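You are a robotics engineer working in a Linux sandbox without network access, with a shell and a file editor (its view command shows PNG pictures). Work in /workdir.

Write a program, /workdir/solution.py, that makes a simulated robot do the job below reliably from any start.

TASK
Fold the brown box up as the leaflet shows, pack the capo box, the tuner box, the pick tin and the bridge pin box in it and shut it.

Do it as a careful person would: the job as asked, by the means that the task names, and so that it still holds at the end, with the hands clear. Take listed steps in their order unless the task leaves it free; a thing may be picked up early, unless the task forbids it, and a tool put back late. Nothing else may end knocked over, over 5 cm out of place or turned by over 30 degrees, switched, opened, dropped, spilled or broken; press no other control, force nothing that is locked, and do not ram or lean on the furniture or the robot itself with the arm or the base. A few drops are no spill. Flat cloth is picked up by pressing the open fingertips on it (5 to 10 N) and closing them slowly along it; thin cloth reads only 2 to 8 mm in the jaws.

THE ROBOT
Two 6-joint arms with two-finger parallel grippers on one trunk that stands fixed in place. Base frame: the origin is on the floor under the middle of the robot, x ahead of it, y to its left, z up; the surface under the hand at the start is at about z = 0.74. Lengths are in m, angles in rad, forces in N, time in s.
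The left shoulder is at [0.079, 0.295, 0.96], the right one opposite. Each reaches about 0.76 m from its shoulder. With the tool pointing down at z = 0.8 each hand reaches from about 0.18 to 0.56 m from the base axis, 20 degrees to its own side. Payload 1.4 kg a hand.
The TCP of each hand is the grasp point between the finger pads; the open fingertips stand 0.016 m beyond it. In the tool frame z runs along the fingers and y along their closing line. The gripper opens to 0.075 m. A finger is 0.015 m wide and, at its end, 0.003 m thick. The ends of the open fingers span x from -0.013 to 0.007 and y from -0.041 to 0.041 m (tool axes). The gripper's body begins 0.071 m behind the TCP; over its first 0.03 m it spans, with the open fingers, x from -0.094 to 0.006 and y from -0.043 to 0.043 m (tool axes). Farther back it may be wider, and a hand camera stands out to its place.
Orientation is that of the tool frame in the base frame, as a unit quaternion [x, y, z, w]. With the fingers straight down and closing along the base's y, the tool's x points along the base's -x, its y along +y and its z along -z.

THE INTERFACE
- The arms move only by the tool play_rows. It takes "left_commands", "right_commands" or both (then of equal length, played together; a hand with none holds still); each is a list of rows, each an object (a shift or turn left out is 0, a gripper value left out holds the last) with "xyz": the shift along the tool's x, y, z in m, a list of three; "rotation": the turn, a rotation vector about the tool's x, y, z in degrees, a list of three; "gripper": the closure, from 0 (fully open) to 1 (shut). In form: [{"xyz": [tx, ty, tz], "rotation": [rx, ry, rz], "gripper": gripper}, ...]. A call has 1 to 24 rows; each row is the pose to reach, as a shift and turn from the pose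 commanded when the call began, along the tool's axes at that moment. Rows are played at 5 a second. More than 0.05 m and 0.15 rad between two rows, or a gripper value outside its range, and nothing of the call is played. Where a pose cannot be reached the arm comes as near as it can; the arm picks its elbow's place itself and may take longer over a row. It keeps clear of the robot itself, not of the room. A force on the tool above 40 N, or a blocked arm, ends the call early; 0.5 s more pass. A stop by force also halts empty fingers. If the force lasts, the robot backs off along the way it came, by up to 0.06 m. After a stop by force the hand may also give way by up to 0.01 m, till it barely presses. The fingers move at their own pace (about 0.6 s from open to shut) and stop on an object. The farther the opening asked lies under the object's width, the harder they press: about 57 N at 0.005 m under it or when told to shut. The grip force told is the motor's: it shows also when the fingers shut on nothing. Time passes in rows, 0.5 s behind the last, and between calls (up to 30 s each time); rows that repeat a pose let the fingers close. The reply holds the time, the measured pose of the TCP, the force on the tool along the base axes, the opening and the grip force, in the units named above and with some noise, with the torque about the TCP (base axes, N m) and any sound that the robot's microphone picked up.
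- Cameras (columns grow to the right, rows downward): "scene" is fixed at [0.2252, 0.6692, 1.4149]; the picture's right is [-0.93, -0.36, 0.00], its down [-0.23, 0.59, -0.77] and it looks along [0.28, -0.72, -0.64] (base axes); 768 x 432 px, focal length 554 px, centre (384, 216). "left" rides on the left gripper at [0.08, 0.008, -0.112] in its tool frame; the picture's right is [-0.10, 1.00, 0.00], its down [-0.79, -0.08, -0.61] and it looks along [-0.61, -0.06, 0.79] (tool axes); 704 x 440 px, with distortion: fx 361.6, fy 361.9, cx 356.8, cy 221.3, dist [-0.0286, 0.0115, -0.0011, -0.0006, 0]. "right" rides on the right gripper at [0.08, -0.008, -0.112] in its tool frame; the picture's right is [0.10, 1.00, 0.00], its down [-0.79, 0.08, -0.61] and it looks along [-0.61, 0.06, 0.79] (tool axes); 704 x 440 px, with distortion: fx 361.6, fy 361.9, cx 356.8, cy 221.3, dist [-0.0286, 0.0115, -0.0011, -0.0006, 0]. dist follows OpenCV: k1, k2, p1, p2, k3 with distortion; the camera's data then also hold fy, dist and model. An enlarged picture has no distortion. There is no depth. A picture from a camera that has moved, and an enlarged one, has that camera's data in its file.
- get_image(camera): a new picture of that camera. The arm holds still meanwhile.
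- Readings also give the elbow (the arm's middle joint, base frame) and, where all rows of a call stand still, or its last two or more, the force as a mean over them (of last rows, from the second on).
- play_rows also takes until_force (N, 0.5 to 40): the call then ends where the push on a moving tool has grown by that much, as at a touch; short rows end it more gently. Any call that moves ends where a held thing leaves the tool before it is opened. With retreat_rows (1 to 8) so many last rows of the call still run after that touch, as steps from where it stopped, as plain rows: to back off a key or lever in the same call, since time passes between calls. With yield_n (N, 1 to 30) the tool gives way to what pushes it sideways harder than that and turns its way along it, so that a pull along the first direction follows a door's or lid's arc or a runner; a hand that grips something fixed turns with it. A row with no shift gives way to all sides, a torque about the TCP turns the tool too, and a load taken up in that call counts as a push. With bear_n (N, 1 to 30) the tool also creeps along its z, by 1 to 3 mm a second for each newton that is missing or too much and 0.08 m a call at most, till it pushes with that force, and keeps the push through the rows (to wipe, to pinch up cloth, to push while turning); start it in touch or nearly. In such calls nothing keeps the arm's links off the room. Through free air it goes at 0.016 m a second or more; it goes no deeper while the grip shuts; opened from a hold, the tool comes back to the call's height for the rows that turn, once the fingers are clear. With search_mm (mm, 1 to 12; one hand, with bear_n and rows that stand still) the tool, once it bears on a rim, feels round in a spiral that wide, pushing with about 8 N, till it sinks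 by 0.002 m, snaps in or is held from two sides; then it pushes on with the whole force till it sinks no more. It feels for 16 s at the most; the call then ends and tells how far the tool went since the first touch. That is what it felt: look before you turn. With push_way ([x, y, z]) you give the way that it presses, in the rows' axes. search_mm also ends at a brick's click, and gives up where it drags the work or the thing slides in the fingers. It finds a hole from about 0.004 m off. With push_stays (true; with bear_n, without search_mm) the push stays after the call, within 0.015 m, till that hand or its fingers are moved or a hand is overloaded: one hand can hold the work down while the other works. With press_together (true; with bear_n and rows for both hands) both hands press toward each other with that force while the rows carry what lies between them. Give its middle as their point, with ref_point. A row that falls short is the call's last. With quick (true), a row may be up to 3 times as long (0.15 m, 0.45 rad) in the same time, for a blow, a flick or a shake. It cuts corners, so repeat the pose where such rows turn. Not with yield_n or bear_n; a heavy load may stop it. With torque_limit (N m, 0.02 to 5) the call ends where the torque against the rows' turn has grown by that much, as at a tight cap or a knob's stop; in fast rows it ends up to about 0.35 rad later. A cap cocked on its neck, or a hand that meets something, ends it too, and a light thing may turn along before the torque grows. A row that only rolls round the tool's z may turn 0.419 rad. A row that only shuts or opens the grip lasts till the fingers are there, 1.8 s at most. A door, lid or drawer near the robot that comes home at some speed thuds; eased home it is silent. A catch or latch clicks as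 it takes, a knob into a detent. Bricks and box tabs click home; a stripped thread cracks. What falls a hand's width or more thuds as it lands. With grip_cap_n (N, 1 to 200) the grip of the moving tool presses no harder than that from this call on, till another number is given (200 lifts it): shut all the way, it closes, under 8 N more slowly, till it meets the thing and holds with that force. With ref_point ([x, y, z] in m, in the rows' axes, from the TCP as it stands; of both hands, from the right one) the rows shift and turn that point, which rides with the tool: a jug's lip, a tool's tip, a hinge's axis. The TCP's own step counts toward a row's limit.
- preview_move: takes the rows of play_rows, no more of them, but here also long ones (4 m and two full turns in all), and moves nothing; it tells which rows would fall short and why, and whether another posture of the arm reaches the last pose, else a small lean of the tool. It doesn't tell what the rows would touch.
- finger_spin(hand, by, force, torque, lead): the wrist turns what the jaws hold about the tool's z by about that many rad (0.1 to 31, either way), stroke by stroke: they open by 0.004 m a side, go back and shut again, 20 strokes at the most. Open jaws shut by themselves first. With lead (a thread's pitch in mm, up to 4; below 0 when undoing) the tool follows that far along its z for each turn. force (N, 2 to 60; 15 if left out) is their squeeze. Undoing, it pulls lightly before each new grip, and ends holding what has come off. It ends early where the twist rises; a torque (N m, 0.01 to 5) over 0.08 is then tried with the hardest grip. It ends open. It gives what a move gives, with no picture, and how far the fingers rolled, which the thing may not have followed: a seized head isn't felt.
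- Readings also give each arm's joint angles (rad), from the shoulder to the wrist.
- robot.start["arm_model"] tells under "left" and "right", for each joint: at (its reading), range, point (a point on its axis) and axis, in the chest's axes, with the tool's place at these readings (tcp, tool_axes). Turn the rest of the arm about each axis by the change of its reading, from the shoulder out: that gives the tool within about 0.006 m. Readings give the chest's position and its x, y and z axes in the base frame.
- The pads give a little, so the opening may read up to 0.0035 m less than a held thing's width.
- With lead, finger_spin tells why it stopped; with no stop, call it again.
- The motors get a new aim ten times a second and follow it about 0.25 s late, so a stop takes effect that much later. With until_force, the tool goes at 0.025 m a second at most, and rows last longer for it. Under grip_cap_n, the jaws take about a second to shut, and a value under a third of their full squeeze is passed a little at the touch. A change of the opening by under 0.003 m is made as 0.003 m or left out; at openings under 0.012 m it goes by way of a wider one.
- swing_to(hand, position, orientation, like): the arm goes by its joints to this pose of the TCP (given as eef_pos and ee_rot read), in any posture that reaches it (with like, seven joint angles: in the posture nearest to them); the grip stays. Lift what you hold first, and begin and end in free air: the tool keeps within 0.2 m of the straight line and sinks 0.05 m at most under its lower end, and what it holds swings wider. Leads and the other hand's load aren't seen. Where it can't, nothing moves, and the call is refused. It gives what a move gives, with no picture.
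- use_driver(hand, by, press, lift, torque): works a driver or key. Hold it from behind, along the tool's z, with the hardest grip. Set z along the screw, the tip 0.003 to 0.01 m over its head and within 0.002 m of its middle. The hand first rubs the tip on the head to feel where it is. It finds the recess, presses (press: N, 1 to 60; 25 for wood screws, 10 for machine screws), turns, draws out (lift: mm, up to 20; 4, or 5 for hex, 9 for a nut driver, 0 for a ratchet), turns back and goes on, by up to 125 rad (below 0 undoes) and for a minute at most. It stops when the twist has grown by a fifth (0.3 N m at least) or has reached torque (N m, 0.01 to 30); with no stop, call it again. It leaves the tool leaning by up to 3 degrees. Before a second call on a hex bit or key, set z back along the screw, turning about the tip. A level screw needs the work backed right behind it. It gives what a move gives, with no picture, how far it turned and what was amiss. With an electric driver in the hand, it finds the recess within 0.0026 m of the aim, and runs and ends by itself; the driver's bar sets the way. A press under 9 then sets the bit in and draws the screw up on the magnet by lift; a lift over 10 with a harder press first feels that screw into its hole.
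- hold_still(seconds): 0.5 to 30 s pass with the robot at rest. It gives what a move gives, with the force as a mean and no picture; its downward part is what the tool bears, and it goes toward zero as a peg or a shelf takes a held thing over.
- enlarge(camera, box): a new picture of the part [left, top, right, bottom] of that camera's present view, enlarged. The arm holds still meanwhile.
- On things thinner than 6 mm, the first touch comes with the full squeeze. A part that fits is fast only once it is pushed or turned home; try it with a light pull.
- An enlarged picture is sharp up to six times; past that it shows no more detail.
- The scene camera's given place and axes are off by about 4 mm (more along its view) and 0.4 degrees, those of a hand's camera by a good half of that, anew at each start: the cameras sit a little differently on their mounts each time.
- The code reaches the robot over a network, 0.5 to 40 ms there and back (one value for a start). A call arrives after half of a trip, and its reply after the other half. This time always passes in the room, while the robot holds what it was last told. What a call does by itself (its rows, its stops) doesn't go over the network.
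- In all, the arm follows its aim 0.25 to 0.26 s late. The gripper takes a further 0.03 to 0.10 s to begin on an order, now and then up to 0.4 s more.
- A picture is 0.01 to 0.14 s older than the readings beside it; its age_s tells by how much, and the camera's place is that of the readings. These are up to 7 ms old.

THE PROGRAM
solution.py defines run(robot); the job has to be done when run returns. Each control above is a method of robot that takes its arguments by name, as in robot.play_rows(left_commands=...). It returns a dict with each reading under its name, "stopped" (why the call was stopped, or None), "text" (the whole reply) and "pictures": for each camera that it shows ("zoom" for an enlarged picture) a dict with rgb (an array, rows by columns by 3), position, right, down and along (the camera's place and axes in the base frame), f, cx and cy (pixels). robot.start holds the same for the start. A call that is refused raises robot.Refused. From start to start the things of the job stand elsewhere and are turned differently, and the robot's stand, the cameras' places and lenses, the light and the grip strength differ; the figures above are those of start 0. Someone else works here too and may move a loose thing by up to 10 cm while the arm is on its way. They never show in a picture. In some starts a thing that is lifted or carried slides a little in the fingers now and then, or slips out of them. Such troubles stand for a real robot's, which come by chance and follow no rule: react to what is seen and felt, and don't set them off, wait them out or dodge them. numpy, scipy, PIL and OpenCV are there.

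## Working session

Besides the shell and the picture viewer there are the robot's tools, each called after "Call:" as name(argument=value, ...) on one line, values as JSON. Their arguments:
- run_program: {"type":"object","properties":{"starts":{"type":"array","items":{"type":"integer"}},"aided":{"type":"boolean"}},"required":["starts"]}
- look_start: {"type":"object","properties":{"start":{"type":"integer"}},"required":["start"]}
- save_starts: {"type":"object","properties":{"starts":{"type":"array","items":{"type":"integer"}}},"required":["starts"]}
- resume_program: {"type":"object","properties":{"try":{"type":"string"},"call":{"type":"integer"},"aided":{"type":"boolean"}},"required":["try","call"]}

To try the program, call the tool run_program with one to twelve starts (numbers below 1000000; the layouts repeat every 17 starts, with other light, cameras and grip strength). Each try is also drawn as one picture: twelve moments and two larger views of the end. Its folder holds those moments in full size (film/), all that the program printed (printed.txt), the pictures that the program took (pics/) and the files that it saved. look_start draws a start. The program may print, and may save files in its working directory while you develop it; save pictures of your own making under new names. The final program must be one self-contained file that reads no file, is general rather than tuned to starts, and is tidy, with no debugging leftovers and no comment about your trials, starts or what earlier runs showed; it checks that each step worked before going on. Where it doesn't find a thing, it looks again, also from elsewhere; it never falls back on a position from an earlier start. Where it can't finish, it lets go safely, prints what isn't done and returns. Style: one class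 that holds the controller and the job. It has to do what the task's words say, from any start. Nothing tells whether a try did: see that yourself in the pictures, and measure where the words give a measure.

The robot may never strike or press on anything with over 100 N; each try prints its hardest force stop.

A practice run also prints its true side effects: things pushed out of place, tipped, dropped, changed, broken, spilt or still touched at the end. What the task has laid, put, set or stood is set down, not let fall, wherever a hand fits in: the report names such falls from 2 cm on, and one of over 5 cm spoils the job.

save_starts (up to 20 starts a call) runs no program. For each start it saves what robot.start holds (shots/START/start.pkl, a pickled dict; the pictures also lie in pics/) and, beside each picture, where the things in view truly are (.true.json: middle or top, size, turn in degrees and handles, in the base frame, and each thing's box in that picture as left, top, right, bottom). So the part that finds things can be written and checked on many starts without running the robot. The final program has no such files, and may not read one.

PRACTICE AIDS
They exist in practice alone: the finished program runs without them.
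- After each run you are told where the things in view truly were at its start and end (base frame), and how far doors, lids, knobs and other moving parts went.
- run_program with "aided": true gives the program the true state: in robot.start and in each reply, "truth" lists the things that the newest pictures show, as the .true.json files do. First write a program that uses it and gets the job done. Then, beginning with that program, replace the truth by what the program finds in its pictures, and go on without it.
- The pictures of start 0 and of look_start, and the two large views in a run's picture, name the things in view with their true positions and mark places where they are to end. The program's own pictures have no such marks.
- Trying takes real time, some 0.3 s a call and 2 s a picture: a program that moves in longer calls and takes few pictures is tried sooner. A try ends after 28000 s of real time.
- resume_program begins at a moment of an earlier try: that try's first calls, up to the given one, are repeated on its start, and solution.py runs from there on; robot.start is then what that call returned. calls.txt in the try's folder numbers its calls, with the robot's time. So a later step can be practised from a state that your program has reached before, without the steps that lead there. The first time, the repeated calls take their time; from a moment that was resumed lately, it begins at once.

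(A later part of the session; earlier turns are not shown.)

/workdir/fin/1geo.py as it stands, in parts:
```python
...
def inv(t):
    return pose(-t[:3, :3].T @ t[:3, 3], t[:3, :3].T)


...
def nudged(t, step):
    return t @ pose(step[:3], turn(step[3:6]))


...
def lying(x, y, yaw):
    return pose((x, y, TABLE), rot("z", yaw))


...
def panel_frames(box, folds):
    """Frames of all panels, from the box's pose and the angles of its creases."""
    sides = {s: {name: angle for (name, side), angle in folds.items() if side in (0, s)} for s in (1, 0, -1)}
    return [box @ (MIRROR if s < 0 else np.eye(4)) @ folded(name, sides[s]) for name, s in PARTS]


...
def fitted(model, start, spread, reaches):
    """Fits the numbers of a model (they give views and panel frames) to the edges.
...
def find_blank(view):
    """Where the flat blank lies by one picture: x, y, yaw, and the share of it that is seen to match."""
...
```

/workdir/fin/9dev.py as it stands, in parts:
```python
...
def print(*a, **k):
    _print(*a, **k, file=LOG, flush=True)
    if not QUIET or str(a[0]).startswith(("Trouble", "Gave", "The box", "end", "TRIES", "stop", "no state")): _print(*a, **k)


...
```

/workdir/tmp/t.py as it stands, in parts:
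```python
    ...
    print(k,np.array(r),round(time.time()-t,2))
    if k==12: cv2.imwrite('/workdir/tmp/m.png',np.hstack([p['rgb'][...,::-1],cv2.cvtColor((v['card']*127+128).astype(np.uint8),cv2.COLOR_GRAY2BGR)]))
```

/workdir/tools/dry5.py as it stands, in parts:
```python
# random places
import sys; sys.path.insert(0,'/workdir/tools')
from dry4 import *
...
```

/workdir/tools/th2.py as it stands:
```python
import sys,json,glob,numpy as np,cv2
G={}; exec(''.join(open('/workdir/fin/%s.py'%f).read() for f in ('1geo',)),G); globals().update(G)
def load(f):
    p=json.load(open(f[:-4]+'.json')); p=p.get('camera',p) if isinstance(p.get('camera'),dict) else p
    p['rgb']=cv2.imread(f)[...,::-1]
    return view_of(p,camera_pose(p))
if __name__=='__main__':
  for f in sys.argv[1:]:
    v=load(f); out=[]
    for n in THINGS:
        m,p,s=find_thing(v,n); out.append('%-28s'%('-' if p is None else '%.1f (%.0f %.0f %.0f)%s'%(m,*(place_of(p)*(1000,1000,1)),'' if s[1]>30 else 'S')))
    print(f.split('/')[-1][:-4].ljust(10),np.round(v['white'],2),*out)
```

Call:
run_program(starts=[45,48,49,34,35,38,50,46], aided=true)

```text
start 45: the program ran to its end; ended at 849 s after 492 calls; force stops 8, the hardest at 40 N; side effects: none; picture: runs/118_start45/film.png
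truly, at the start (base frame, m): brown box middle [0.366, -0.052, 0.741], turned -80.0 degrees; capo box middle [0.281, 0.149, 0.749], turned 98.0 degrees; brown box inside top [0.367, -0.051, 0.743], turned -80.0 degrees; tuner box middle [0.563, -0.176, 0.749], turned 177.0 degrees; pick tin middle [0.574, 0.168, 0.748], turned 11.0 degrees; bridge pin box middle [0.342, -0.324, 0.748], turned 126.0 degrees; brown box left side middle [0.347, 0.056, 0.741], turned to 0.0 degrees (shut 90.0, open 0.0); brown box left front ear middle [0.254, 0.039, 0.741], turned to -0.0 degrees (shut 90.0, open 0.0); brown box left back ear middle [0.437, 0.071, 0.741], turned to 0.0 degrees (shut 90.0, open 0.0); brown box right front ear middle [0.292, -0.175, 0.741], turned to -0.0 degrees (shut 90.0, open 0.0); brown box right side middle [0.385, -0.159, 0.741], turned to 0.0 degrees (shut 90.0, open 0.0); brown box front wall middle [0.275, -0.067, 0.741], turned to -0.0 degrees (shut 90.0, open 0.0); brown box wall top middle [0.25, -0.072, 0.741], turned to -0.0 degrees (shut 90.0, open 0.0); brown box back wall middle [0.456, -0.036, 0.741], turned to -0.0 degrees (shut 90.0, open 0.0); brown box inner wall middle [0.225, -0.076, 0.741], turned to 0.0 degrees (shut 90.0, open 0.0); brown box right back ear middle [0.474, -0.143, 0.741], turned to 0.0 degrees (shut 90.0, open 0.0)
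truly, at the end (base frame, m): brown box middle [0.401, -0.032, 0.741], turned -90.0 degrees; capo box middle [0.372, 0.003, 0.752], turned 90.0 degrees; brown box inside top [0.402, -0.032, 0.743], turned -90.0 degrees; tuner box middle [0.424, -0.069, 0.752], turned -90.0 degrees; pick tin middle [0.421, 0.008, 0.751], turned -91.0 degrees; bridge pin box middle [0.374, -0.074, 0.751], turned -90.0 degrees; brown box right side middle [0.401, -0.119, 0.764], turned to 89.5 degrees (shut 90.0, open 0.0); brown box left side middle [0.4, 0.055, 0.764], turned to 89.7 degrees (shut 90.0, open 0.0); brown box left lid wing middle [0.514, 0.05, 0.834], turned to 93.0 degrees (shut 90.0, open 0.0); brown box right lid wing middle [0.515, -0.113, 0.834], turned to 89.7 degrees (shut 90.0, open 0.0); brown box right front ear middle [0.335, -0.09, 0.764], turned to 89.6 degrees (shut 90.0, open 0.0); brown box left front ear middle [0.334, 0.026, 0.764], turned to 89.6 degrees (shut 90.0, open 0.0); brown box wall top middle [0.334, -0.032, 0.787], turned to 84.4 degrees (shut 90.0, open 0.0); brown box left back ear middle [0.468, 0.03, 0.764], turned to 86.2 degrees (shut 90.0, open 0.0); brown box right back ear middle [0.469, -0.093, 0.764], turned to 84.6 degrees (shut 90.0, open 0.0); brown box inner wall middle [0.338, -0.032, 0.765], turned to 94.7 degrees (shut 90.0, open 0.0)
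truly, parts that move: brown box left side turns from 90 (shut) to 0 (open) degrees: 0 at the start, 0 to 160.5 on the way, 89.7 at the end; brown box left front ear turns from 90 (shut) to 0 (open) degrees: -0 at the start, -77.4 to 165 on the way, 89.6 at the end; brown box left back ear turns from 90 (shut) to 0 (open) degrees: 0 at the start, -77.4 to 169 on the way, 86.2 at the end; brown box right front ear turns from 90 (shut) to 0 (open) degrees: -0 at the start, -76.9 to 157.2 on the way, 89.6 at the end; brown box right side turns from 90 (shut) to 0 (open) degrees: 0 at the start, 0 to 160.4 on the way, 89.5 at the end; brown box front wall turns from 90 (shut) to 0 (open) degrees: -0 at the start, -3.4 to 90.7 on the way, 89.4 at the end; brown box wall top turns from 90 (shut) to 0 (open) degrees: -0 at the start, -1.1 to 85.6 on the way, 84.4 at the end; brown box back wall turns from 90 (shut) to 0 (open) degrees: -0 at the start, -0.4 to 45.8 on the way, 31.5 at the end
Trouble with shutting the lid: stopped in row 8 (left hand): the force on the tool passed its limit at 40 N (the readings are from after the stop); the commanded pose is now the measured one
Trouble with shutting the lid: stopped in row 7 (left hand): the force on the tool passed its limit at 40 N (the readings are from after the stop); the commanded pose is now the measured one
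Trouble with shutting the lid: stopped in row 7 (left hand): the force on the tool passed its limit at 40 N (the readings are from after the stop); the commanded pose is now the measured one
Trouble with shutting the lid: stopped in row 8 (left hand): the force on the tool passed its limit at 40 N (the readings are from after the stop); the commanded pose is now the measured one
Trouble with shutting the lid: stopped in row 7 (left hand): the force on the tool passed its limit at 40 N (the readings are from after the stop); the commanded pose is now the measured one
Trouble with shutting the lid: stopped in row 7 (left hand): the force on the tool passed its limit at 40 N (the readings are from after the stop); the commanded pose is now the measured one
Trouble with shutting the lid: stopped in row 7 (left hand): the force on the tool passed its limit at 40 N (the readings are from after the stop); the commanded pose is now the measured one
Trouble with shutting the lid: stopped in row 8 (left hand): the force on the tool passed its limit at 40 N (the readings are from after the stop); the commanded pose is now the measured one
Gave up: shutting the lid failed again and again. Not done: shutting the lid
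end c492 t=849 box 401 -32 z741 yaw 0 tilt 0 Rside=90 Lside=90 Lwing=93 Rwing=90 Rfear=90 Lfear=90 top=84 Lbear=86 Rbear=85 inner=95
TRIES {'shutting the lid': 8} troubles ('shutting the lid', 'shutting the lid', 'shutting the lid', 'shutting the lid', 'shutting the lid', 'shutting the lid', 'shutting the lid', 'shutting the lid')

start 48: the program ran to its end; ended at 226 s after 132 calls; force stops 0; side effects: none; picture: runs/118_start48/film.png
truly, at the start (base frame, m): brown box middle [0.381, -0.081, 0.741], turned -95.0 degrees; capo box middle [0.286, 0.107, 0.749], turned 12.0 degrees; brown box inside top [0.382, -0.081, 0.743], turned -95.0 degrees; tuner box middle [0.384, -0.309, 0.749], turned -147.0 degrees; pick tin middle [0.459, 0.148, 0.748], turned 17.0 degrees; bridge pin box middle [0.586, -0.276, 0.748], turned 151.0 degrees; brown box right side middle [0.372, -0.19, 0.741], turned to 0.0 degrees (shut 90.0, open 0.0); brown box left front ear middle [0.295, 0.035, 0.741], turned to -0.0 degrees (shut 90.0, open 0.0); brown box left side middle [0.389, 0.028, 0.741], turned to 0.0 degrees (shut 90.0, open 0.0); brown box right front ear middle [0.278, -0.182, 0.741], turned to -0.0 degrees (shut 90.0, open 0.0); brown box right back ear middle [0.463, -0.197, 0.741], turned to 0.0 degrees (shut 90.0, open 0.0); brown box front wall middle [0.289, -0.073, 0.741], turned to -0.0 degrees (shut 90.0, open 0.0); power plug middle [0.41, -0.391, 0.746], turned -90.0 degrees; brown box wall top middle [0.263, -0.071, 0.741], turned to -0.0 degrees (shut 90.0, open 0.0); brown box left back ear middle [0.48, 0.021, 0.741], turned to 0.0 degrees (shut 90.0, open 0.0); brown box inner wall middle [0.238, -0.069, 0.741], turned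 to 0.0 degrees (shut 90.0, open 0.0)
truly, at the end (base frame, m): brown box middle [0.381, -0.081, 0.741], turned -95.0 degrees; capo box middle [0.286, 0.107, 0.749], turned 12.0 degrees; brown box inside top [0.382, -0.081, 0.743], turned -95.0 degrees; tuner box middle [0.384, -0.309, 0.749], turned -147.0 degrees; pick tin middle [0.459, 0.148, 0.748], turned 17.0 degrees; bridge pin box middle [0.586, -0.276, 0.748], turned 151.0 degrees; brown box right front ear middle [0.278, -0.182, 0.741], turned to -0.0 degrees (shut 90.0, open 0.0); brown box front wall middle [0.289, -0.073, 0.741], turned to -0.0 degrees (shut 90.0, open 0.0); brown box right side middle [0.372, -0.19, 0.741], turned to 0.0 degrees (shut 90.0, open 0.0); brown box wall top middle [0.263, -0.071, 0.741], turned to -0.0 degrees (shut 90.0, open 0.0); brown box inner wall middle [0.238, -0.069, 0.741], turned to 0.0 degrees (shut 90.0, open 0.0); brown box left front ear middle [0.295, 0.035, 0.741], turned to -0.0 degrees (shut 90.0, open 0.0); brown box right back ear middle [0.463, -0.197, 0.741], turned to 0.0 degrees (shut 90.0, open 0.0); brown box left side middle [0.389, 0.028, 0.741], turned to 0.0 degrees (shut 90.0, open 0.0); brown box back wall middle [0.472, -0.088, 0.741], turned to -0.0 degrees (shut 90.0, open 0.0); brown box left back ear middle [0.48, 0.021, 0.741], turned to 0.0 degrees (shut 90.0, open 0.0)
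truly, parts that move: brown box right side turns from 90 (shut) to 0 (open) degrees: 0 at the start, 0 to 0 on the way, 0 at the end; brown box left front ear turns from 90 (shut) to 0 (open) degrees: -0 at the start, -0 to -0 on the way, -0 at the end; brown box left side turns from 90 (shut) to 0 (open) degrees: 0 at the start, 0 to 0 on the way, 0 at the end; brown box right front ear turns from 90 (shut) to 0 (open) degrees: -0 at the start, -0 to -0 on the way, -0 at the end; brown box right back ear turns from 90 (shut) to 0 (open) degrees: 0 at the start, 0 to 0 on the way, 0 at the end; brown box front wall turns from 90 (shut) to 0 (open) degrees: -0 at the start, -0 to -0 on the way, -0 at the end; brown box wall top turns from 90 (shut) to 0 (open) degrees: -0 at the start, -0 to -0 on the way, -0 at the end; brown box left back ear turns from 90 (shut) to 0 (open) degrees: 0 at the start, 0 to 0 on the way, 0 at the end
Trouble with the calibration: the views of the blank do not agree
Trouble with the calibration: the views of the blank do not agree
Trouble with the calibration: the views of the blank do not agree
Gave up: the arms could not be calibrated. Not done: drawing the blank out, the right side, the left side, placing the box, the left ears, the right ears, creasing the ends, the front wall, the tabs, placing the tray, the lid, the left wing, the right wing, the tuck, squaring the front wall, placing the open box, packing the capo box, packing the tuner box, packing the pick tin, packing the bridge pin box, shutting the lid
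end c132 t=226 box 381 -81 z741 yaw -5 tilt 0 
TRIES {} troubles ('the calibration', 'the calibration', 'the calibration')

start 49: the program ran to its end; ended at 679 s after 416 calls; force stops 0; side effects: none; picture: runs/118_start49/film.png
truly, at the start (base frame, m): brown box middle [0.355, -0.131, 0.741], turned -77.0 degrees; capo box middle [0.262, 0.133, 0.749], turned -15.0 degrees; brown box inside top [0.357, -0.131, 0.743], turned -77.0 degrees; tuner box middle [0.512, -0.297, 0.749], turned -10.0 degrees; pick tin middle [0.43, 0.118, 0.748], turned -121.0 degrees; bridge pin box middle [0.431, -0.319, 0.748], turned -94.0 degrees; brown box left side middle [0.33, -0.025, 0.741], turned to 0.0 degrees (shut 90.0, open 0.0); brown box left front ear middle [0.238, -0.047, 0.741], turned to -0.0 degrees (shut 90.0, open 0.0); brown box right front ear middle [0.289, -0.259, 0.741], turned to -0.0 degrees (shut 90.0, open 0.0); brown box right side middle [0.38, -0.238, 0.741], turned to 0.0 degrees (shut 90.0, open 0.0); power plug middle [0.41, -0.441, 0.746], turned -90.0 degrees; power lead middle [0.302, -0.462, 0.743]; brown box left back ear middle [0.419, -0.004, 0.741], turned to 0.0 degrees (shut 90.0, open 0.0); power plug middle [0.41, -0.483, 0.746], turned -90.0 degrees; brown box right back ear middle [0.469, -0.216, 0.741], turned to 0.0 degrees (shut 90.0, open 0.0); brown box front wall middle [0.266, -0.153, 0.741], turned to -0.0 degrees (shut 90.0, open 0.0)
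truly, at the end (base frame, m): brown box middle [0.395, -0.028, 0.741], turned -88.0 degrees; brown box right lid wing middle [0.403, -0.11, 0.77], turned to 90.2 degrees (shut 90.0, open 0.0); brown box right side middle [0.398, -0.115, 0.764], turned to 89.1 degrees (shut 90.0, open 0.0); brown box left lid wing middle [0.397, 0.054, 0.77], turned to 89.9 degrees (shut 90.0, open 0.0); brown box left side middle [0.393, 0.059, 0.764], turned to 89.1 degrees (shut 90.0, open 0.0); brown box right front ear middle [0.331, -0.089, 0.764], turned to 89.6 degrees (shut 90.0, open 0.0); brown box left front ear middle [0.328, 0.028, 0.764], turned to 89.6 degrees (shut 90.0, open 0.0); brown box wall top middle [0.329, -0.03, 0.787], turned to 83.6 degrees (shut 90.0, open 0.0); brown box lid middle [0.403, -0.028, 0.787], turned to 92.8 degrees (shut 90.0, open 0.0); brown box lid flap middle [0.338, -0.03, 0.768], turned to 86.7 degrees (shut 90.0, open 0.0); brown box inner wall middle [0.333, -0.03, 0.765], turned to 95.4 degrees (shut 90.0, open 0.0); brown box front wall middle [0.326, -0.03, 0.764], turned to 89.4 degrees (shut 90.0, open 0.0); brown box back wall middle [0.466, -0.026, 0.764], turned to 87.2 degrees (shut 90.0, open 0.0); wax pot middle [0.487, 0.357, 0.765], turned -90.0 degrees; care case middle [0.337, 0.417, 0.756], turned -90.0 degrees; power plug middle [0.41, -0.441, 0.746], turned -90.0 degrees
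truly, parts that move: brown box left side turns from 90 (shut) to 0 (open) degrees: 0 at the start, 0 to 160.6 on the way, 89.1 at the end; brown box left front ear turns from 90 (shut) to 0 (open) degrees: -0 at the start, -77.6 to 160.1 on the way, 89.6 at the end; brown box right front ear turns from 90 (shut) to 0 (open) degrees: -0 at the start, -75.4 to 160.7 on the way, 89.6 at the end; brown box right side turns from 90 (shut) to 0 (open) degrees: 0 at the start, 0 to 160 on the way, 89.1 at the end; brown box left back ear turns from 90 (shut) to 0 (open) degrees: 0 at the start, -76.8 to 168.8 on the way, 89.3 at the end; brown box right back ear turns from 90 (shut) to 0 (open) degrees: 0 at the start, -75.4 to 165.5 on the way, 89.4 at the end; brown box front wall turns from 90 (shut) to 0 (open) degrees: -0 at the start, -4.7 to 90.7 on the way, 89.4 at the end; brown box wall top turns from 90 (shut) to 0 (open) degrees: -0 at the start, -1.1 to 85.3 on the way, 83.6 at the end
The box is folded, packed and shut.
end c416 t=679 box 395 -28 z741 yaw 2 tilt 0 Rwing=90 Rside=89 Lwing=90 Lside=89 Rfear=90 Lfear=90 top=84 lid=93 Lbear=89 Rbear=89
TRIES {} troubles ()

start 34: the program ran to its end; ended at 1045 s after 657 calls; force stops 0; side effects: none; picture: runs/118_start34/film.png
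truly, at the start (base frame, m): brown box middle [0.412, 0.05, 0.741], turned -84.0 degrees; capo box middle [0.492, 0.26, 0.749], turned -39.0 degrees; brown box inside top [0.414, 0.05, 0.743], turned -84.0 degrees; tuner box middle [0.325, -0.184, 0.749], turned -121.0 degrees; pick tin middle [0.646, 0.278, 0.748], turned -124.0 degrees; bridge pin box middle [0.654, -0.116, 0.748], turned 15.0 degrees; brown box left front ear middle [0.306, 0.148, 0.741], turned to -0.0 degrees (shut 90.0, open 0.0); brown box left side middle [0.4, 0.159, 0.741], turned to 0.0 degrees (shut 90.0, open 0.0); brown box left back ear middle [0.491, 0.168, 0.741], turned to 0.0 degrees (shut 90.0, open 0.0); brown box front wall middle [0.321, 0.04, 0.741], turned to -0.0 degrees (shut 90.0, open 0.0); brown box wall top middle [0.295, 0.037, 0.741], turned to -0.0 degrees (shut 90.0, open 0.0); brown box inner wall middle [0.27, 0.034, 0.741], turned to 0.0 degrees (shut 90.0, open 0.0); brown box right front ear middle [0.331, -0.069, 0.741], turned to -0.0 degrees (shut 90.0, open 0.0); brown box back wall middle [0.503, 0.06, 0.741], turned to -0.0 degrees (shut 90.0, open 0.0); brown box right side middle [0.424, -0.058, 0.741], turned to 0.0 degrees (shut 90.0, open 0.0); brown box left lid wing middle [0.581, 0.168, 0.741], turned to 0.0 degrees (shut 90.0, open 0.0)
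truly, at the end (base frame, m): brown box middle [0.4, -0.121, 0.741], turned -88.0 degrees; capo box middle [0.419, -0.071, 0.752], turned -89.0 degrees; brown box inside top [0.402, -0.121, 0.743], turned -88.0 degrees; tuner box middle [0.427, -0.081, 0.77], turned -105.0 degrees; pick tin middle [0.374, -0.064, 0.751], turned -88.0 degrees; bridge pin box middle [0.653, -0.117, 0.748], turned 15.0 degrees; brown box right side middle [0.402, -0.208, 0.764], turned to 88.7 degrees (shut 90.0, open 0.0); brown box left lid wing middle [0.51, -0.036, 0.834], turned to 90.5 degrees (shut 90.0, open 0.0); brown box left side middle [0.398, -0.034, 0.764], turned to 88.7 degrees (shut 90.0, open 0.0); brown box right lid wing middle [0.514, -0.2, 0.834], turned to 88.2 degrees (shut 90.0, open 0.0); brown box right front ear middle [0.336, -0.181, 0.765], turned to 89.8 degrees (shut 90.0, open 0.0); power lead middle [0.352, -0.312, 0.743]; brown box left front ear middle [0.333, -0.064, 0.765], turned to 89.9 degrees (shut 90.0, open 0.0); brown box wall top middle [0.334, -0.122, 0.787], turned to 83.5 degrees (shut 90.0, open 0.0); power plug middle [0.46, -0.291, 0.746], turned -90.0 degrees; brown box left back ear middle [0.466, -0.057, 0.764], turned to 85.2 degrees (shut 90.0, open 0.0)
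truly, parts that move: brown box left front ear turns from 90 (shut) to 0 (open) degrees: -0 at the start, -76.9 to 162.6 on the way, 89.9 at the end; brown box left side turns from 90 (shut) to 0 (open) degrees: 0 at the start, 0 to 160.4 on the way, 88.7 at the end; brown box left back ear turns from 90 (shut) to 0 (open) degrees: 0 at the start, -76.9 to 167.2 on the way, 85.2 at the end; brown box front wall turns from 90 (shut) to 0 (open) degrees: -0 at the start, -4.2 to 90.7 on the way, 89.4 at the end; brown box wall top turns from 90 (shut) to 0 (open) degrees: -0 at the start, -1.3 to 84.8 on the way, 83.5 at the end; brown box inner wall turns from 90 (shut) to 0 (open) degrees: 0 at the start, -1.8 to 131.9 on the way, 95.5 at the end; brown box right front ear turns from 90 (shut) to 0 (open) degrees: -0 at the start, -78.4 to 163.4 on the way, 89.8 at the end; brown box back wall turns from 90 (shut) to 0 (open) degrees: -0 at the start, -0.5 to 45.8 on the way, 32 at the end
Trouble with packing the capo box: the capo box is not to be found
Trouble with packing the capo box: the capo box is not to be found
Trouble with packing the capo box: the capo box is not to be found
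Trouble with packing the capo box: the capo box is not to be found
Trouble with packing the capo box: the capo box is not to be found
Trouble with packing the capo box: the capo box is not to be found
Trouble with packing the capo box: the capo box is not to be found
Gave up: packing the capo box failed again and again. Not done: packing the capo box, packing the tuner box, packing the pick tin, packing the bridge pin box, shutting the lid
end c657 t=1044 box 400 -121 z741 yaw 2 tilt 0 Rside=89 Lwing=90 Lside=89 Rwing=88 Rfear=90 Lfear=90 top=84 Lbear=85
TRIES {'packing the capo box': 8, 'packing the tuner box': 2, 'packing the pick tin': 3, 'packing the bridge pin box': 2} troubles ('packing the capo box', 'packing the capo box', 'packing the capo box', 'packing the capo box', 'packing the capo box', 'packing the capo box', 'packing the capo box')

start 35: the program ran to its end; ended at 708 s after 424 calls; force stops 0; side effects: none; picture: runs/118_start35/film.png
truly, at the start (base frame, m): brown box middle [0.463, 0.014, 0.741], turned -99.0 degrees; capo box middle [0.413, 0.232, 0.749], turned -27.0 degrees; brown box inside top [0.465, 0.013, 0.743], turned -99.0 degrees; tuner box middle [0.37, -0.255, 0.749], turned 92.0 degrees; pick tin middle [0.612, 0.182, 0.748], turned -154.0 degrees; bridge pin box middle [0.57, -0.189, 0.748], turned -2.0 degrees; brown box left front ear middle [0.386, 0.136, 0.741], turned to -0.0 degrees (shut 90.0, open 0.0); brown box inner wall middle [0.321, 0.035, 0.741], turned to 0.0 degrees (shut 90.0, open 0.0); brown box wall top middle [0.347, 0.031, 0.741], turned to -0.0 degrees (shut 90.0, open 0.0); brown box right front ear middle [0.353, -0.08, 0.741], turned to -0.0 degrees (shut 90.0, open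 0.0); brown box front wall middle [0.372, 0.027, 0.741], turned to -0.0 degrees (shut 90.0, open 0.0); brown box right side middle [0.447, -0.094, 0.741], turned to 0.0 degrees (shut 90.0, open 0.0); brown box left side middle [0.479, 0.122, 0.741], turned to 0.0 degrees (shut 90.0, open 0.0); power lead middle [0.352, -0.362, 0.743]; brown box right back ear middle [0.537, -0.108, 0.741], turned to 0.0 degrees (shut 90.0, open 0.0); power plug middle [0.46, -0.341, 0.746], turned -90.0 degrees
truly, at the end (base frame, m): brown box middle [0.393, 0.007, 0.741], turned -90.0 degrees; brown box left lid wing middle [0.398, 0.089, 0.768], turned to 87.5 degrees (shut 90.0, open 0.0); brown box left side middle [0.393, 0.093, 0.764], turned to 89.3 degrees (shut 90.0, open 0.0); brown box right lid wing middle [0.397, -0.076, 0.768], turned to 88.4 degrees (shut 90.0, open 0.0); brown box right side middle [0.392, -0.08, 0.764], turned to 89.3 degrees (shut 90.0, open 0.0); brown box left front ear middle [0.327, 0.065, 0.764], turned to 89.6 degrees (shut 90.0, open 0.0); brown box right front ear middle [0.326, -0.051, 0.764], turned to 89.6 degrees (shut 90.0, open 0.0); brown box wall top middle [0.327, 0.007, 0.787], turned to 84.3 degrees (shut 90.0, open 0.0); brown box lid middle [0.4, 0.007, 0.785], turned to 93.8 degrees (shut 90.0, open 0.0); brown box lid flap middle [0.335, 0.007, 0.766], turned to 85.7 degrees (shut 90.0, open 0.0); brown box inner wall middle [0.33, 0.007, 0.765], turned to 94.8 degrees (shut 90.0, open 0.0); brown box front wall middle [0.323, 0.007, 0.764], turned to 89.4 degrees (shut 90.0, open 0.0); brown box back wall middle [0.463, 0.006, 0.764], turned to 87.2 degrees (shut 90.0, open 0.0); power lead middle [0.352, -0.362, 0.743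]; power plug middle [0.46, -0.341, 0.746], turned -90.0 degrees; power plug middle [0.46, -0.383, 0.746], turned -90.0 degrees
truly, parts that move: brown box left front ear turns from 90 (shut) to 0 (open) degrees: -0 at the start, -78.3 to 163.3 on the way, 89.6 at the end; brown box inner wall turns from 90 (shut) to 0 (open) degrees: 0 at the start, -1 to 131.5 on the way, 94.8 at the end; brown box wall top turns from 90 (shut) to 0 (open) degrees: -0 at the start, -0.9 to 85.9 on the way, 84.3 at the end; brown box right front ear turns from 90 (shut) to 0 (open) degrees: -0 at the start, -77.9 to 160.4 on the way, 89.6 at the end; brown box front wall turns from 90 (shut) to 0 (open) degrees: -0 at the start, -5 to 90.7 on the way, 89.4 at the end; brown box right side turns from 90 (shut) to 0 (open) degrees: 0 at the start, 0 to 160.7 on the way, 89.3 at the end; brown box left side turns from 90 (shut) to 0 (open) degrees: 0 at the start, 0 to 160.8 on the way, 89.3 at the end; brown box right back ear turns from 90 (shut) to 0 (open) degrees: 0 at the start, -77.9 to 169.1 on the way, 89.4 at the end
Trouble with packing the bridge pin box: the bridge pin box is not where it was
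The box is folded, packed and shut.
end c424 t=708 box 393 7 z741 yaw 0 tilt 0 Lwing=88 Lside=89 Rwing=88 Rside=89 Lfear=90 Rfear=90 top=84 lid=94 Lbear=90 Rbear=89 tuck=86 inner=95
TRIES {'packing the pick tin': 3, 'packing the bridge pin box': 2} troubles ('packing the bridge pin box',)

start 38: the program ran to its end; ended at 724 s after 450 calls; force stops 0; side effects: none; picture: runs/118_start38/film.png
truly, at the start (base frame, m): brown box middle [0.331, 0.044, 0.741], turned -97.0 degrees; capo box middle [0.36, 0.24, 0.749], turned 56.0 degrees; brown box inside top [0.333, 0.044, 0.743], turned -97.0 degrees; tuner box middle [0.347, -0.192, 0.749], turned 51.0 degrees; pick tin middle [0.51, 0.216, 0.748], turned 73.0 degrees; bridge pin box middle [0.484, -0.191, 0.748], turned -86.0 degrees; brown box right front ear middle [0.225, -0.053, 0.741], turned to -0.0 degrees (shut 90.0, open 0.0); brown box right side middle [0.318, -0.065, 0.741], turned to 0.0 degrees (shut 90.0, open 0.0); brown box left side middle [0.345, 0.152, 0.741], turned to 0.0 degrees (shut 90.0, open 0.0); brown box left front ear middle [0.251, 0.163, 0.741], turned to -0.0 degrees (shut 90.0, open 0.0); brown box front wall middle [0.24, 0.055, 0.741], turned to -0.0 degrees (shut 90.0, open 0.0); brown box wall top middle [0.215, 0.058, 0.741], turned to -0.0 degrees (shut 90.0, open 0.0); brown box right back ear middle [0.409, -0.075, 0.741], turned to 0.0 degrees (shut 90.0, open 0.0); brown box left back ear middle [0.435, 0.141, 0.741], turned to 0.0 degrees (shut 90.0, open 0.0); brown box inner wall middle [0.189, 0.061, 0.741], turned to 0.0 degrees (shut 90.0, open 0.0); brown box back wall middle [0.423, 0.033, 0.741], turned to -0.0 degrees (shut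 90.0, open 0.0)
truly, at the end (base frame, m): brown box middle [0.394, 0.044, 0.741], turned -94.0 degrees; brown box right lid wing middle [0.393, -0.039, 0.769], turned to 88.1 degrees (shut 90.0, open 0.0); brown box left lid wing middle [0.405, 0.126, 0.769], turned to 89.6 degrees (shut 90.0, open 0.0); brown box right side middle [0.388, -0.043, 0.764], turned to 89.2 degrees (shut 90.0, open 0.0); brown box left side middle [0.401, 0.131, 0.764], turned to 89.2 degrees (shut 90.0, open 0.0); brown box left front ear middle [0.333, 0.107, 0.764], turned to 89.6 degrees (shut 90.0, open 0.0); brown box right front ear middle [0.324, -0.009, 0.764], turned to 89.6 degrees (shut 90.0, open 0.0); brown box wall top middle [0.328, 0.049, 0.787], turned to 83.8 degrees (shut 90.0, open 0.0); brown box lid middle [0.401, 0.043, 0.786], turned to 93.0 degrees (shut 90.0, open 0.0); brown box lid flap middle [0.337, 0.048, 0.768], turned to 86.5 degrees (shut 90.0, open 0.0); brown box inner wall middle [0.332, 0.049, 0.765], turned to 95.2 degrees (shut 90.0, open 0.0); brown box front wall middle [0.325, 0.049, 0.764], turned to 89.4 degrees (shut 90.0, open 0.0); brown box back wall middle [0.464, 0.039, 0.764], turned to 87.2 degrees (shut 90.0, open 0.0); fret brush middle [0.442, 0.367, 0.76], turned -6.0 degrees; graphite bottle middle [0.512, 0.347, 0.769], turned -90.0 degrees; power plug middle [0.36, -0.341, 0.746], turned -90.0 degrees
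truly, parts that move: brown box right front ear turns from 90 (shut) to 0 (open) degrees: -0 at the start, -74.8 to 159.6 on the way, 89.6 at the end; brown box right side turns from 90 (shut) to 0 (open) degrees: 0 at the start, 0 to 159.8 on the way, 89.2 at the end; brown box left side turns from 90 (shut) to 0 (open) degrees: 0 at the start, 0 to 160.6 on the way, 89.2 at the end; brown box left front ear turns from 90 (shut) to 0 (open) degrees: -0 at the start, -77.7 to 164 on the way, 89.6 at the end; brown box front wall turns from 90 (shut) to 0 (open) degrees: -0 at the start, -5.4 to 90.7 on the way, 89.4 at the end; brown box wall top turns from 90 (shut) to 0 (open) degrees: -0 at the start, -0.8 to 85.4 on the way, 83.8 at the end; brown box right back ear turns from 90 (shut) to 0 (open) degrees: 0 at the start, -72.1 to 170.7 on the way, 89.4 at the end; brown box left back ear turns from 90 (shut) to 0 (open) degrees: 0 at the start, -74.6 to 167.6 on the way, 89.3 at the end
Trouble with packing the pick tin: the pick tin is not in the left hand
The box is folded, packed and shut.
end c450 t=724 box 394 44 z741 yaw -4 tilt 0 Rwing=88 Lwing=90 Rside=89 Lside=89 Lfear=90 Rfear=90 top=84 Rbear=89 lid=93 tuck=86
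TRIES {'packing the pick tin': 2} troubles ('packing the pick tin',)

start 50: the program ran to its end; ended at 709 s after 426 calls; force stops 1, the hardest at 40 N; side effects: none; picture: runs/118_start50/film.png
truly, at the start (base frame, m): brown box middle [0.365, -0.007, 0.741], turned -110.0 degrees; capo box middle [0.275, 0.288, 0.749], turned -57.0 degrees; brown box inside top [0.367, -0.007, 0.743], turned -110.0 degrees; tuner box middle [0.254, -0.183, 0.749], turned 90.0 degrees; pick tin middle [0.292, 0.203, 0.748], turned -23.0 degrees; bridge pin box middle [0.359, -0.271, 0.748], turned 155.0 degrees; brown box right back ear middle [0.414, -0.14, 0.741], turned to 0.0 degrees (shut 90.0, open 0.0); brown box right side middle [0.328, -0.109, 0.741], turned to 0.0 degrees (shut 90.0, open 0.0); brown box right lid wing middle [0.502, -0.162, 0.741], turned to 0.0 degrees (shut 90.0, open 0.0); brown box right front ear middle [0.239, -0.077, 0.741], turned to -0.0 degrees (shut 90.0, open 0.0); brown box back wall middle [0.452, -0.038, 0.741], turned to -0.0 degrees (shut 90.0, open 0.0); power plug middle [0.36, -0.341, 0.746], turned -90.0 degrees; brown box left front ear middle [0.314, 0.128, 0.741], turned to -0.0 degrees (shut 90.0, open 0.0); brown box lid middle [0.533, -0.068, 0.741], turned to -0.0 degrees (shut 90.0, open 0.0); brown box front wall middle [0.279, 0.025, 0.741], turned to -0.0 degrees (shut 90.0, open 0.0); brown box left side middle [0.403, 0.096, 0.741], turned to 0.0 degrees (shut 90.0, open 0.0)
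truly, at the end (base frame, m): brown box middle [0.389, -0.018, 0.741], turned -91.0 degrees; brown box right lid wing middle [0.391, -0.1, 0.77], turned to 91.0 degrees (shut 90.0, open 0.0); brown box right side middle [0.387, -0.105, 0.764], turned to 89.1 degrees (shut 90.0, open 0.0); brown box left lid wing middle [0.396, 0.063, 0.77], turned to 91.4 degrees (shut 90.0, open 0.0); brown box left side middle [0.391, 0.068, 0.764], turned to 90.2 degrees (shut 90.0, open 0.0); brown box right front ear middle [0.322, -0.075, 0.764], turned to 89.6 degrees (shut 90.0, open 0.0); brown box left front ear middle [0.325, 0.041, 0.764], turned to 89.6 degrees (shut 90.0, open 0.0); brown box wall top middle [0.323, -0.016, 0.787], turned to 83.4 degrees (shut 90.0, open 0.0); brown box lid middle [0.396, -0.018, 0.786], turned to 92.8 degrees (shut 90.0, open 0.0); brown box lid flap middle [0.331, -0.017, 0.768], turned to 86.7 degrees (shut 90.0, open 0.0); brown box inner wall middle [0.327, -0.017, 0.765], turned to 95.7 degrees (shut 90.0, open 0.0); brown box front wall middle [0.32, -0.016, 0.764], turned to 89.4 degrees (shut 90.0, open 0.0); brown box back wall middle [0.459, -0.02, 0.764], turned to 87.2 degrees (shut 90.0, open 0.0); power plug middle [0.36, -0.341, 0.746], turned -90.0 degrees; power plug middle [0.36, -0.383, 0.746], turned -90.0 degrees; power lead middle [0.252, -0.362, 0.743]
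truly, parts that move: brown box right back ear turns from 90 (shut) to 0 (open) degrees: 0 at the start, -75.9 to 168.8 on the way, 89.4 at the end; brown box right side turns from 90 (shut) to 0 (open) degrees: 0 at the start, 0 to 160.1 on the way, 89.1 at the end; brown box right lid wing turns from 90 (shut) to 0 (open) degrees: 0 at the start, 0 to 162.5 on the way, 91 at the end; brown box right front ear turns from 90 (shut) to 0 (open) degrees: -0 at the start, -76 to 157.7 on the way, 89.6 at the end; brown box back wall turns from 90 (shut) to 0 (open) degrees: -0 at the start, -0.6 to 90.6 on the way, 87.2 at the end; brown box left front ear turns from 90 (shut) to 0 (open) degrees: -0 at the start, -78.6 to 165.2 on the way, 89.6 at the end; brown box lid turns from 90 (shut) to 0 (open) degrees: -0 at the start, -1.4 to 92.8 on the way, 92.8 at the end; brown box front wall turns from 90 (shut) to 0 (open) degrees: -0 at the start, -4.7 to 90.7 on the way, 89.4 at the end
Trouble with the lid: stopped in row 5 (left hand): the force on the tool passed its limit at 40 N (the readings are from after the stop); the commanded pose is now the measured one
The box is folded, packed and shut.
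end c426 t=709 box 389 -18 z741 yaw -1 tilt 0 Rwing=91 Rside=89 Lwing=91 Lside=90 Rfear=90 Lfear=90 top=83 lid=93 Rbear=89 tuck=87 Lbear=89
TRIES {'the lid': 2} troubles ('the lid',)

start 46: the program ran to its end; ended at 840 s after 521 calls; force stops 2, the hardest at 40 N; side effects: none; picture: runs/118_start46/film.png
truly, at the start (base frame, m): brown box middle [0.356, -0.105, 0.741], turned -104.0 degrees; capo box middle [0.281, 0.127, 0.749], turned 48.0 degrees; brown box inside top [0.357, -0.106, 0.743], turned -104.0 degrees; tuner box middle [0.546, -0.325, 0.749], turned -154.0 degrees; pick tin middle [0.37, 0.141, 0.748], turned 20.0 degrees; bridge pin box middle [0.361, -0.372, 0.748], turned -145.0 degrees; brown box left front ear middle [0.292, 0.024, 0.741], turned to -0.0 degrees (shut 90.0, open 0.0); brown box wall top middle [0.242, -0.076, 0.741], turned to -0.0 degrees (shut 90.0, open 0.0); brown box left side middle [0.383, 0.0, 0.741], turned to 0.0 degrees (shut 90.0, open 0.0); brown box front wall middle [0.267, -0.082, 0.741], turned to -0.0 degrees (shut 90.0, open 0.0); brown box inner wall middle [0.217, -0.07, 0.741], turned to 0.0 degrees (shut 90.0, open 0.0); brown box right side middle [0.328, -0.211, 0.741], turned to 0.0 degrees (shut 90.0, open 0.0); brown box right front ear middle [0.237, -0.187, 0.741], turned to -0.0 degrees (shut 90.0, open 0.0); brown box right back ear middle [0.417, -0.234, 0.741], turned to 0.0 degrees (shut 90.0, open 0.0); brown box left back ear middle [0.471, -0.023, 0.741], turned to 0.0 degrees (shut 90.0, open 0.0); brown box back wall middle [0.445, -0.128, 0.741], turned to -0.0 degrees (shut 90.0, open 0.0)
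truly, at the end (base frame, m): brown box middle [0.329, -0.093, 0.741], turned -113.0 degrees; capo box middle [0.317, -0.047, 0.752], turned -113.0 degrees; brown box inside top [0.33, -0.094, 0.743], turned -113.0 degrees; tuner box middle [0.339, -0.135, 0.752], turned -111.0 degrees; pick tin middle [0.367, -0.057, 0.751], turned -113.0 degrees; bridge pin box middle [0.286, -0.126, 0.751], turned -113.0 degrees; brown box wall top middle [0.268, -0.067, 0.787], turned to 83.0 degrees (shut 90.0, open 0.0); brown box front wall middle [0.265, -0.066, 0.764], turned to 89.4 degrees (shut 90.0, open 0.0); brown box inner wall middle [0.271, -0.069, 0.765], turned to 96.0 degrees (shut 90.0, open 0.0); brown box right side middle [0.295, -0.173, 0.764], turned to 89.8 degrees (shut 90.0, open 0.0); brown box left side middle [0.362, -0.013, 0.764], turned to 90.5 degrees (shut 90.0, open 0.0); brown box right back ear middle [0.367, -0.176, 0.764], turned to 86.0 degrees (shut 90.0, open 0.0); brown box left back ear middle [0.414, -0.063, 0.764], turned to 87.8 degrees (shut 90.0, open 0.0); brown box back wall middle [0.407, -0.126, 0.757], turned to 43.7 degrees (shut 90.0, open 0.0); brown box right lid wing middle [0.378, -0.202, 0.84], turned to 91.2 degrees (shut 90.0, open 0.0); brown box lid middle [0.425, -0.134, 0.837], turned to 43.4 degrees (shut 90.0, open 0.0)
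truly, parts that move: brown box left front ear turns from 90 (shut) to 0 (open) degrees: -0 at the start, -77.9 to 167 on the way, 89.6 at the end; brown box wall top turns from 90 (shut) to 0 (open) degrees: -0 at the start, -1.1 to 85.8 on the way, 83 at the end; brown box left side turns from 90 (shut) to 0 (open) degrees: 0 at the start, 0 to 160.7 on the way, 90.5 at the end; brown box front wall turns from 90 (shut) to 0 (open) degrees: -0 at the start, -5.6 to 90.7 on the way, 89.4 at the end; brown box inner wall turns from 90 (shut) to 0 (open) degrees: 0 at the start, -1.2 to 137.9 on the way, 96 at the end; brown box right side turns from 90 (shut) to 0 (open) degrees: 0 at the start, 0 to 160.5 on the way, 89.8 at the end; brown box right front ear turns from 90 (shut) to 0 (open) degrees: -0 at the start, -77.4 to 159.6 on the way, 89.6 at the end; brown box right back ear turns from 90 (shut) to 0 (open) degrees: 0 at the start, -77.4 to 165.9 on the way, 86 at the end
Trouble with shutting the lid: a pose was out of reach
Trouble with shutting the lid: a pose was out of reach
Trouble with shutting the lid: a pose was out of reach
Trouble with shutting the lid: stopped in row 6 (left hand): the force on the tool passed its limit at 40 N (the readings are from after the stop); the commanded pose is now the measured one
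Trouble with shutting the lid: stopped in row 6 (left hand): the force on the tool passed its limit at 40 N (the readings are from after the stop); the commanded pose is now the measured one
Gave up: a pose was out of reach. Not done: shutting the lid
end c521 t=840 box 329 -93 z741 yaw -23 tilt 0 top=83 front=89 inner=96 Lfear=90 Rside=90 Lside=90 Rbear=86 Lbear=88 back=44 Rwing=91
TRIES {'shutting the lid': 8} troubles ('shutting the lid', 'shutting the lid', 'shutting the lid', 'shutting the lid', 'shutting the lid')
```

```bash
cd /workdir; f() { grep -v "inspect\|previews\|left the tool" runs/118_start$1/log.txt | sed -n "$2" | cut -c1-150; }; echo "### 45"; f 45 '/the tuck/,$p' | grep -v "found\|plan\|== pack" | head -16; echo "### 46"; f 46 '/placing the tray/,$p' | grep -v "found\|plan\|== pack\|^Trouble" | head -40; echo "### 50"; f 50 '/placing the tray/,/left wing/p'
```

```text
### 45
== the tuck +1
  look[272] t=490 box 398 -27 -0 off -2 7 1 back=43 lid=43 tuck=51
== squaring the front wall -1
  look[284] t=509 box 398 -26 -0 off -2 7 1 
  look[311] t=542 box 397 -26 -0 off -2 7 1 
  look[339] t=581 box 398 -25 1 off -3 7 1 inner=109(95)
  look[367] t=619 box 398 -25 1 off -3 7 1 inner=110(95)
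  look[393] t=657 box 397 -25 1 off -4 7 1 inner=110(95)
== shutting the lid +1
   >> call 398 t=664.2 stopped: stopped in row 8 (left hand): the force on the tool passed its limit at 40 N (the readings are from after the 
Trouble with shutting the lid: stopped in row 8 (left hand): the force on the tool passed its limit at 40 N (the readings are from after the stop); th
  look[405] t=681 box 399 -25 1 off -2 7 1 inner=110(95) back=32 lid=40 tuck=49 Lwing=96(93) Rwing=89
== shutting the lid +1
   >> call 410 t=688.5 stopped: stopped in row 7 (left hand): the force on the tool passed its limit at 40 N (the readings are from after the 
Trouble with shutting the lid: stopped in row 7 (left hand): the force on the tool passed its limit at 40 N (the readings are from after the stop); th
  look[417] t=705 box 399 -25 1 off -2 7 1 inner=111(95) back=31 lid=40 tuck=49 Lwing=98(93) Rwing=89
### 46
== placing the tray -1
  look[172] t=340 box 378 -33 -1 off -5 9 1 top=99(82)
== the lid +1
  look[188] t=371 box 380 -33 -1 off -5 9 2 top=99(79) back=36 lid=51
== the left wing +1
  look[217] t=410 box 384 -25 -0 off -5 10 2 top=101(79) inner=87(100) back=42 lid=48 Lwing=94(88)
== the right wing -1
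  look[247] t=449 box 389 -31 0 off -4 9 1 top=101(79) inner=86(100) back=45 lid=46 Lwing=94(87) Rwing=94
== the tuck +1
  look[259] t=472 box 392 -31 -0 off -6 10 2 top=102(77) back=42 lid=43 tuck=43(50)
== squaring the front wall -1
  look[270] t=490 box 395 -31 -0 off -4 10 2 top=103(84) tuck=39(50)
  look[299] t=532 box 394 -31 -0 off -5 10 2 top=104(84) tuck=40(50)
  look[327] t=566 box 394 -31 -0 off -5 10 2 top=105(84)
  look[352] t=602 box 394 -31 -0 off -5 10 2 top=105(84)
  look[379] t=634 box 394 -31 -0 off -5 10 2 top=106(84)
== shutting the lid +1
  look[407] t=672 box 373 -34 -0 off -5 9 2 top=108(84) back=51 lid=48 tuck=88(38) Lwing=91(88) Rwing=93
== shutting the lid +1
  look[436] t=709 box 349 -36 -0 off -5 9 2 top=108(84) back=51 lid=50 tuck=87(38) Lwing=88 Rwing=88(91)
== shutting the lid +1
  look[460] t=742 box 326 -40 0 off -5 8 1 top=109(83) back=52 lid=49 tuck=87(33) Lwing=85(88) Rwing=88(91)
== shutting the lid +1
   >> call 465 t=747.0 right hand out of reach, approached as far as the arm can: row 4 (row 4: the arm would meet the robot's body; short by 0.006 m 
   >> call 469 t=755.2 right hand out of reach, approached as far as the arm can: row 9 (row 9: the arm would meet the robot's body; short by 0.01 m a
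   >> call 470 t=756.7 right hand out of reach, approached as far as the arm can: row 4 (row 4: the arm would meet the robot's body; short by 0.01 m a
  look[472] t=761 box 327 -40 0 off -4 8 1 top=109(83) back=53 lid=49(51) tuck=109(33) Lwing=83(88) Rwing=95(91)
== shutting the lid +1
   >> call 477 t=765.7 right hand out of reach, approached as far as the arm can: row 5 (row 5: the arm would meet the robot's body; short by 0.007 m 
   >> call 481 t=773.8 right hand out of reach, approached as far as the arm can: row 8 (row 8: the arm would meet the robot's body; short by 0.003 m 
   >> call 482 t=775.2 right hand out of reach, approached as far as the arm can: row 4 (row 4: the arm would meet the robot's body; short by 0.012 m 
  look[484] t=779 box 328 -64 -10 off -2 7 2 top=111(83) inner=78(96) back=53 lid=45(49) tuck=34 Lwing=84(88) Rwing=84(91)
== shutting the lid +1
   >> call 489 t=784.3 right hand out of reach, approached as far as the arm can: row 5 (row 5: the arm would meet the robot's body; short by 0.004 m 
   >> call 493 t=791.8 right hand out of reach, approached as far as the arm can: row 5 (row 5: the arm would meet the robot's body; short by 0.012 m 
   >> call 494 t=793.3 right hand out of reach, approached as far as the arm can: row 5 (row 5: the arm would meet the robot's body; short by 0.01 m a
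  look[496] t=797 box 326 -85 -21 off -3 8 2 top=110(83) inner=79(96) back=46 lid=42 tuck=33 Lwing=83(88) Rwing=80(91)
== shutting the lid +1
   >> call 501 t=805.4 stopped: stopped in row 6 (left hand): the force on the tool passed its limit at 40 N (the readings are from after the 
   >> call 503 t=807.9 right hand out of reach, approached as far as the arm can: row 4 (row 4: the arm would meet the robot's body; short by 0.005 m 
### 50
== placing the tray -1
  look[176] t=350 box 386 -6 -2 off -5 2 1 
== the lid +1
   >> call 185 t=361.4 stopped: stopped in row 5 (left hand): the force on the tool passed its limit at 40 N (the readings are from after the 
Trouble with the lid: stopped in row 5 (left hand): the force on the tool passed its limit at 40 N (the readings are from after the stop); the command
  look[192] t=375 box 385 -6 -2 off -5 2 1 back=8 lid=5
== the lid +1
  look[208] t=407 box 387 -8 -3 off -5 2 1 back=37 lid=49
== the left wing +1
```

```bash
cd /workdir; grep -v "previews\|left the tool" runs/118_start34/log.txt | sed -n '/the front wall/,$p' | cut -c1-130 | head -60
```

```text
== the front wall -1
   >> call 161 t=324.2 heard: click, click
  look[163] t=333 box 407 43 4 off -6 3 0 front=91 top=70(81) inner=97
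== placing the tray +1
  look[172] t=346 box 383 33 1 off -6 2 1 top=70(81)
== the lid -1
  look[188] t=377 box 386 33 1 off -6 1 1 back=40 lid=48
== the left wing +1
  look[220] t=420 box 391 36 1 off -6 2 1 back=47 lid=44 Lwing=95
== the right wing -1
  look[249] t=459 box 392 29 1 off -5 2 0 top=68(79) back=45 lid=45 Lwing=94(90) Rwing=93(88)
== the tuck -1
  look[261] t=482 box 397 30 2 off -4 3 1 back=42 lid=38 tuck=51
== squaring the front wall +1
  look[273] t=504 box 396 29 2 off -5 2 1 top=67(84)
== packing the capo box 
   found left [483. 263. -38.] (72, 36, 18) true [492. 260. 749. -39.   0.]
   plan width 36 tool z [ 0.09  0.   -1.  ] slot [ 23.  32. -90.] z 3
   inspect capo box [20. 35. 90.] True true [20. 37. 12. 91.  0.]
  look[299] t=536 box 397 29 2 off -4 2 1 top=65(84)
== packing the tuner box 
   found right [ 321. -182.   59.] (62, 40, 18) true [ 325. -184.  749. -121.    0.]
   plan width 40 tool z [ 0.26  0.   -0.97] slot [ 23. -37.  90.] z 3
   inspect capo box [19. 40. 91.] True true [20. 37. 12. 91.  0.]
   inspect tuner box [ 21. -38.  92.] True true [ 20. -41.  12.  91.   0.]
  look[324] t=569 box 396 29 2 off -5 2 1 top=65(84)
== packing the pick tin 
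   found left [635. 283.  56.] (55, 40, 16) true [ 646.  278.  748. -124.    0.]
  look[333] t=583 box 397 29 2 off -4 2 1 top=65(84)
== packing the pick tin 
   found left [619. 283.  62.] (55, 40, 16) true [ 630.  280.  748. -120.    0.]
  look[343] t=600 box 397 29 2 off -4 2 1 top=63(84)
== packing the pick tin 
   found left [606. 285.  68.] (55, 40, 16) true [ 618.  281.  748. -113.    0.]
   plan width 55 tool z [-0.   -0.34 -0.94] slot [-26.  41.  90.] z 3
   inspect capo box [20. 34. 89.] True true [20. 37. 12. 91.  0.]
   inspect tuner box [ 20. -44.  89.] True true [ 20. -40.  12.  91.   0.]
   inspect pick tin [-29.  39.  89.] True true [-30.  43.  11.  89.   0.]
  look[370] t=637 box 396 30 2 off -5 3 1 top=63(84)
== packing the bridge pin box 
   found right [ 647. -114.   16.] (50, 36, 16) true [ 654. -116.  748.   15.    0.]
  look[378] t=653 box 397 31 3 off -4 3 1 top=61(84)
== packing the bridge pin box 
   found right [ 645. -115.   16.] (50, 36, 16) true [ 653. -116.  748.   15.    0.]
  look[388] t=669 box 397 33 5 off -5 3 1 top=60(84)
== packing the tuner box 
   found right [422.  -4.  96.] (62, 40, 18) true [425.  -9. 752. -85.   0.]
   plan width 40 tool z [ 0.34  0.   -0.94] slot [ 23. -37.  90.] z 3
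   inspect capo box None False true [21. 49. 12. 89.  0.]
   inspect tuner box None False true [28. 39. 30. 73.  0.]
   inspect pick tin None False true [-24.  58.  11.  90.   0.]
   inspect bridge pin box [ 145. -175.   11.] False true [253.  -5.   8.  13.   0.]
  look[412] t=702 box 399 -116 2 off -1 5 0 top=60(84)
== packing the capo box 
Trouble with packing the capo box: the capo box is not to be found
  look[446] t=747 box 396 -117 2 off -4 4 0 top=59(84)
== packing the capo box 
Trouble with packing the capo box: the capo box is not to be found
  look[481] t=798 box 397 -116 2 off -3 5 0 top=59(84)
== packing the capo box 
```

```bash
cd /workdir; r=runs/118_start48; ls $r/pics | grep png | head -20 | tr '\n' ' '; python3 - <<'E'
import sys; sys.path.insert(0,'/workdir/tools')
from th2 import *
fs=sorted(glob.glob('/workdir/runs/118_start48/pics/*.png'))
L=[f for f in fs if 'left' in f][1:9]; R=[f for f in fs if 'right' in f][1:9]
flat=panel_frames(np.eye(4),{}); ims=[]
for f in L+R:
    view=load(f); b=find_blank(view); guess=inv(lying(*b[:3]))@view['pose']; scale=np.repeat([0.03,0.08],3)
    step,sure,(found,sought)=fitted(lambda n:([{**view,"pose":nudged(guess,n)}],flat),np.zeros(6),scale,(24,16,8,4,2))
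    print(f[-13:],np.round(b,2),found.sum(),sought.sum(),np.round(view['white'],2))
    if f in (L[0],R[0]):
        im=cv2.imread(f); c=np.uint8((view['card']+1)*127); ims.append(np.hstack([im,cv2.cvtColor(c,cv2.COLOR_GRAY2BGR)]))
cv2.imwrite('/workdir/tmp/m.png',np.vstack(ims))
E
```

```text
000_left.png 000_right.png 000_scene.png 003_scene.png 005_left.png 008_left.png 010_left.png 013_left.png 015_left.png 018_left.png 020_left.png 023_left.png 027_right.png 029_right.png 032_right.png 034_right.png 037_right.png 039_right.png 042_right.png 044_right.png /005_left.png [ 0.37 -0.08 -2.    0.98] 189.0 236 (0.11+0.11j)
/008_left.png [ 0.38 -0.09 -2.    0.73] 186.0 188 (0.11+0.11j)
/010_left.png [ 0.37 -0.08 -4.    0.4 ] 120.0 123 (0.12+0.1j)
/013_left.png [ 0.35 -0.07  0.    0.81] 197.0 199 (0.11+0.11j)
/015_left.png [ 0.35 -0.05 -4.    0.45] 186.0 318 (0.12+0.11j)
/018_left.png [ 0.39 -0.15 32.    0.39] 78.0 316 (0.11+0.11j)
/020_left.png [ 0.37 -0.09  2.    0.94] 257.0 322 (0.11+0.1j)
/023_left.png [ 0.38 -0.1   4.    1.04] 268.0 323 (0.11+0.11j)
027_right.png [ 0.37 -0.06 -6.    0.53] 145.0 145 (0.08+0.12j)
029_right.png [ 0.39 -0.06 -6.    0.39] 126.0 126 (0.08+0.12j)
032_right.png [ 0.25 -0.06  2.    0.45] 35.0 171 (0.08+0.12j)
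034_right.png [ 0.33 -0.06  2.    0.64] 169.0 172 (0.08+0.13j)
037_right.png [ 0.38 -0.04 10.    0.1 ] 33.0 33 (0.08+0.13j)
039_right.png [ 0.37 -0.06 -6.    0.19] 66.0 66 (0.08+0.12j)
042_right.png [ 0.34 -0.05  2.    0.09] 26.0 38 (0.08+0.12j)
044_right.png [ 0.4  -0.05 -6.    0.23] 76.0 78 (0.08+0.12j)
```

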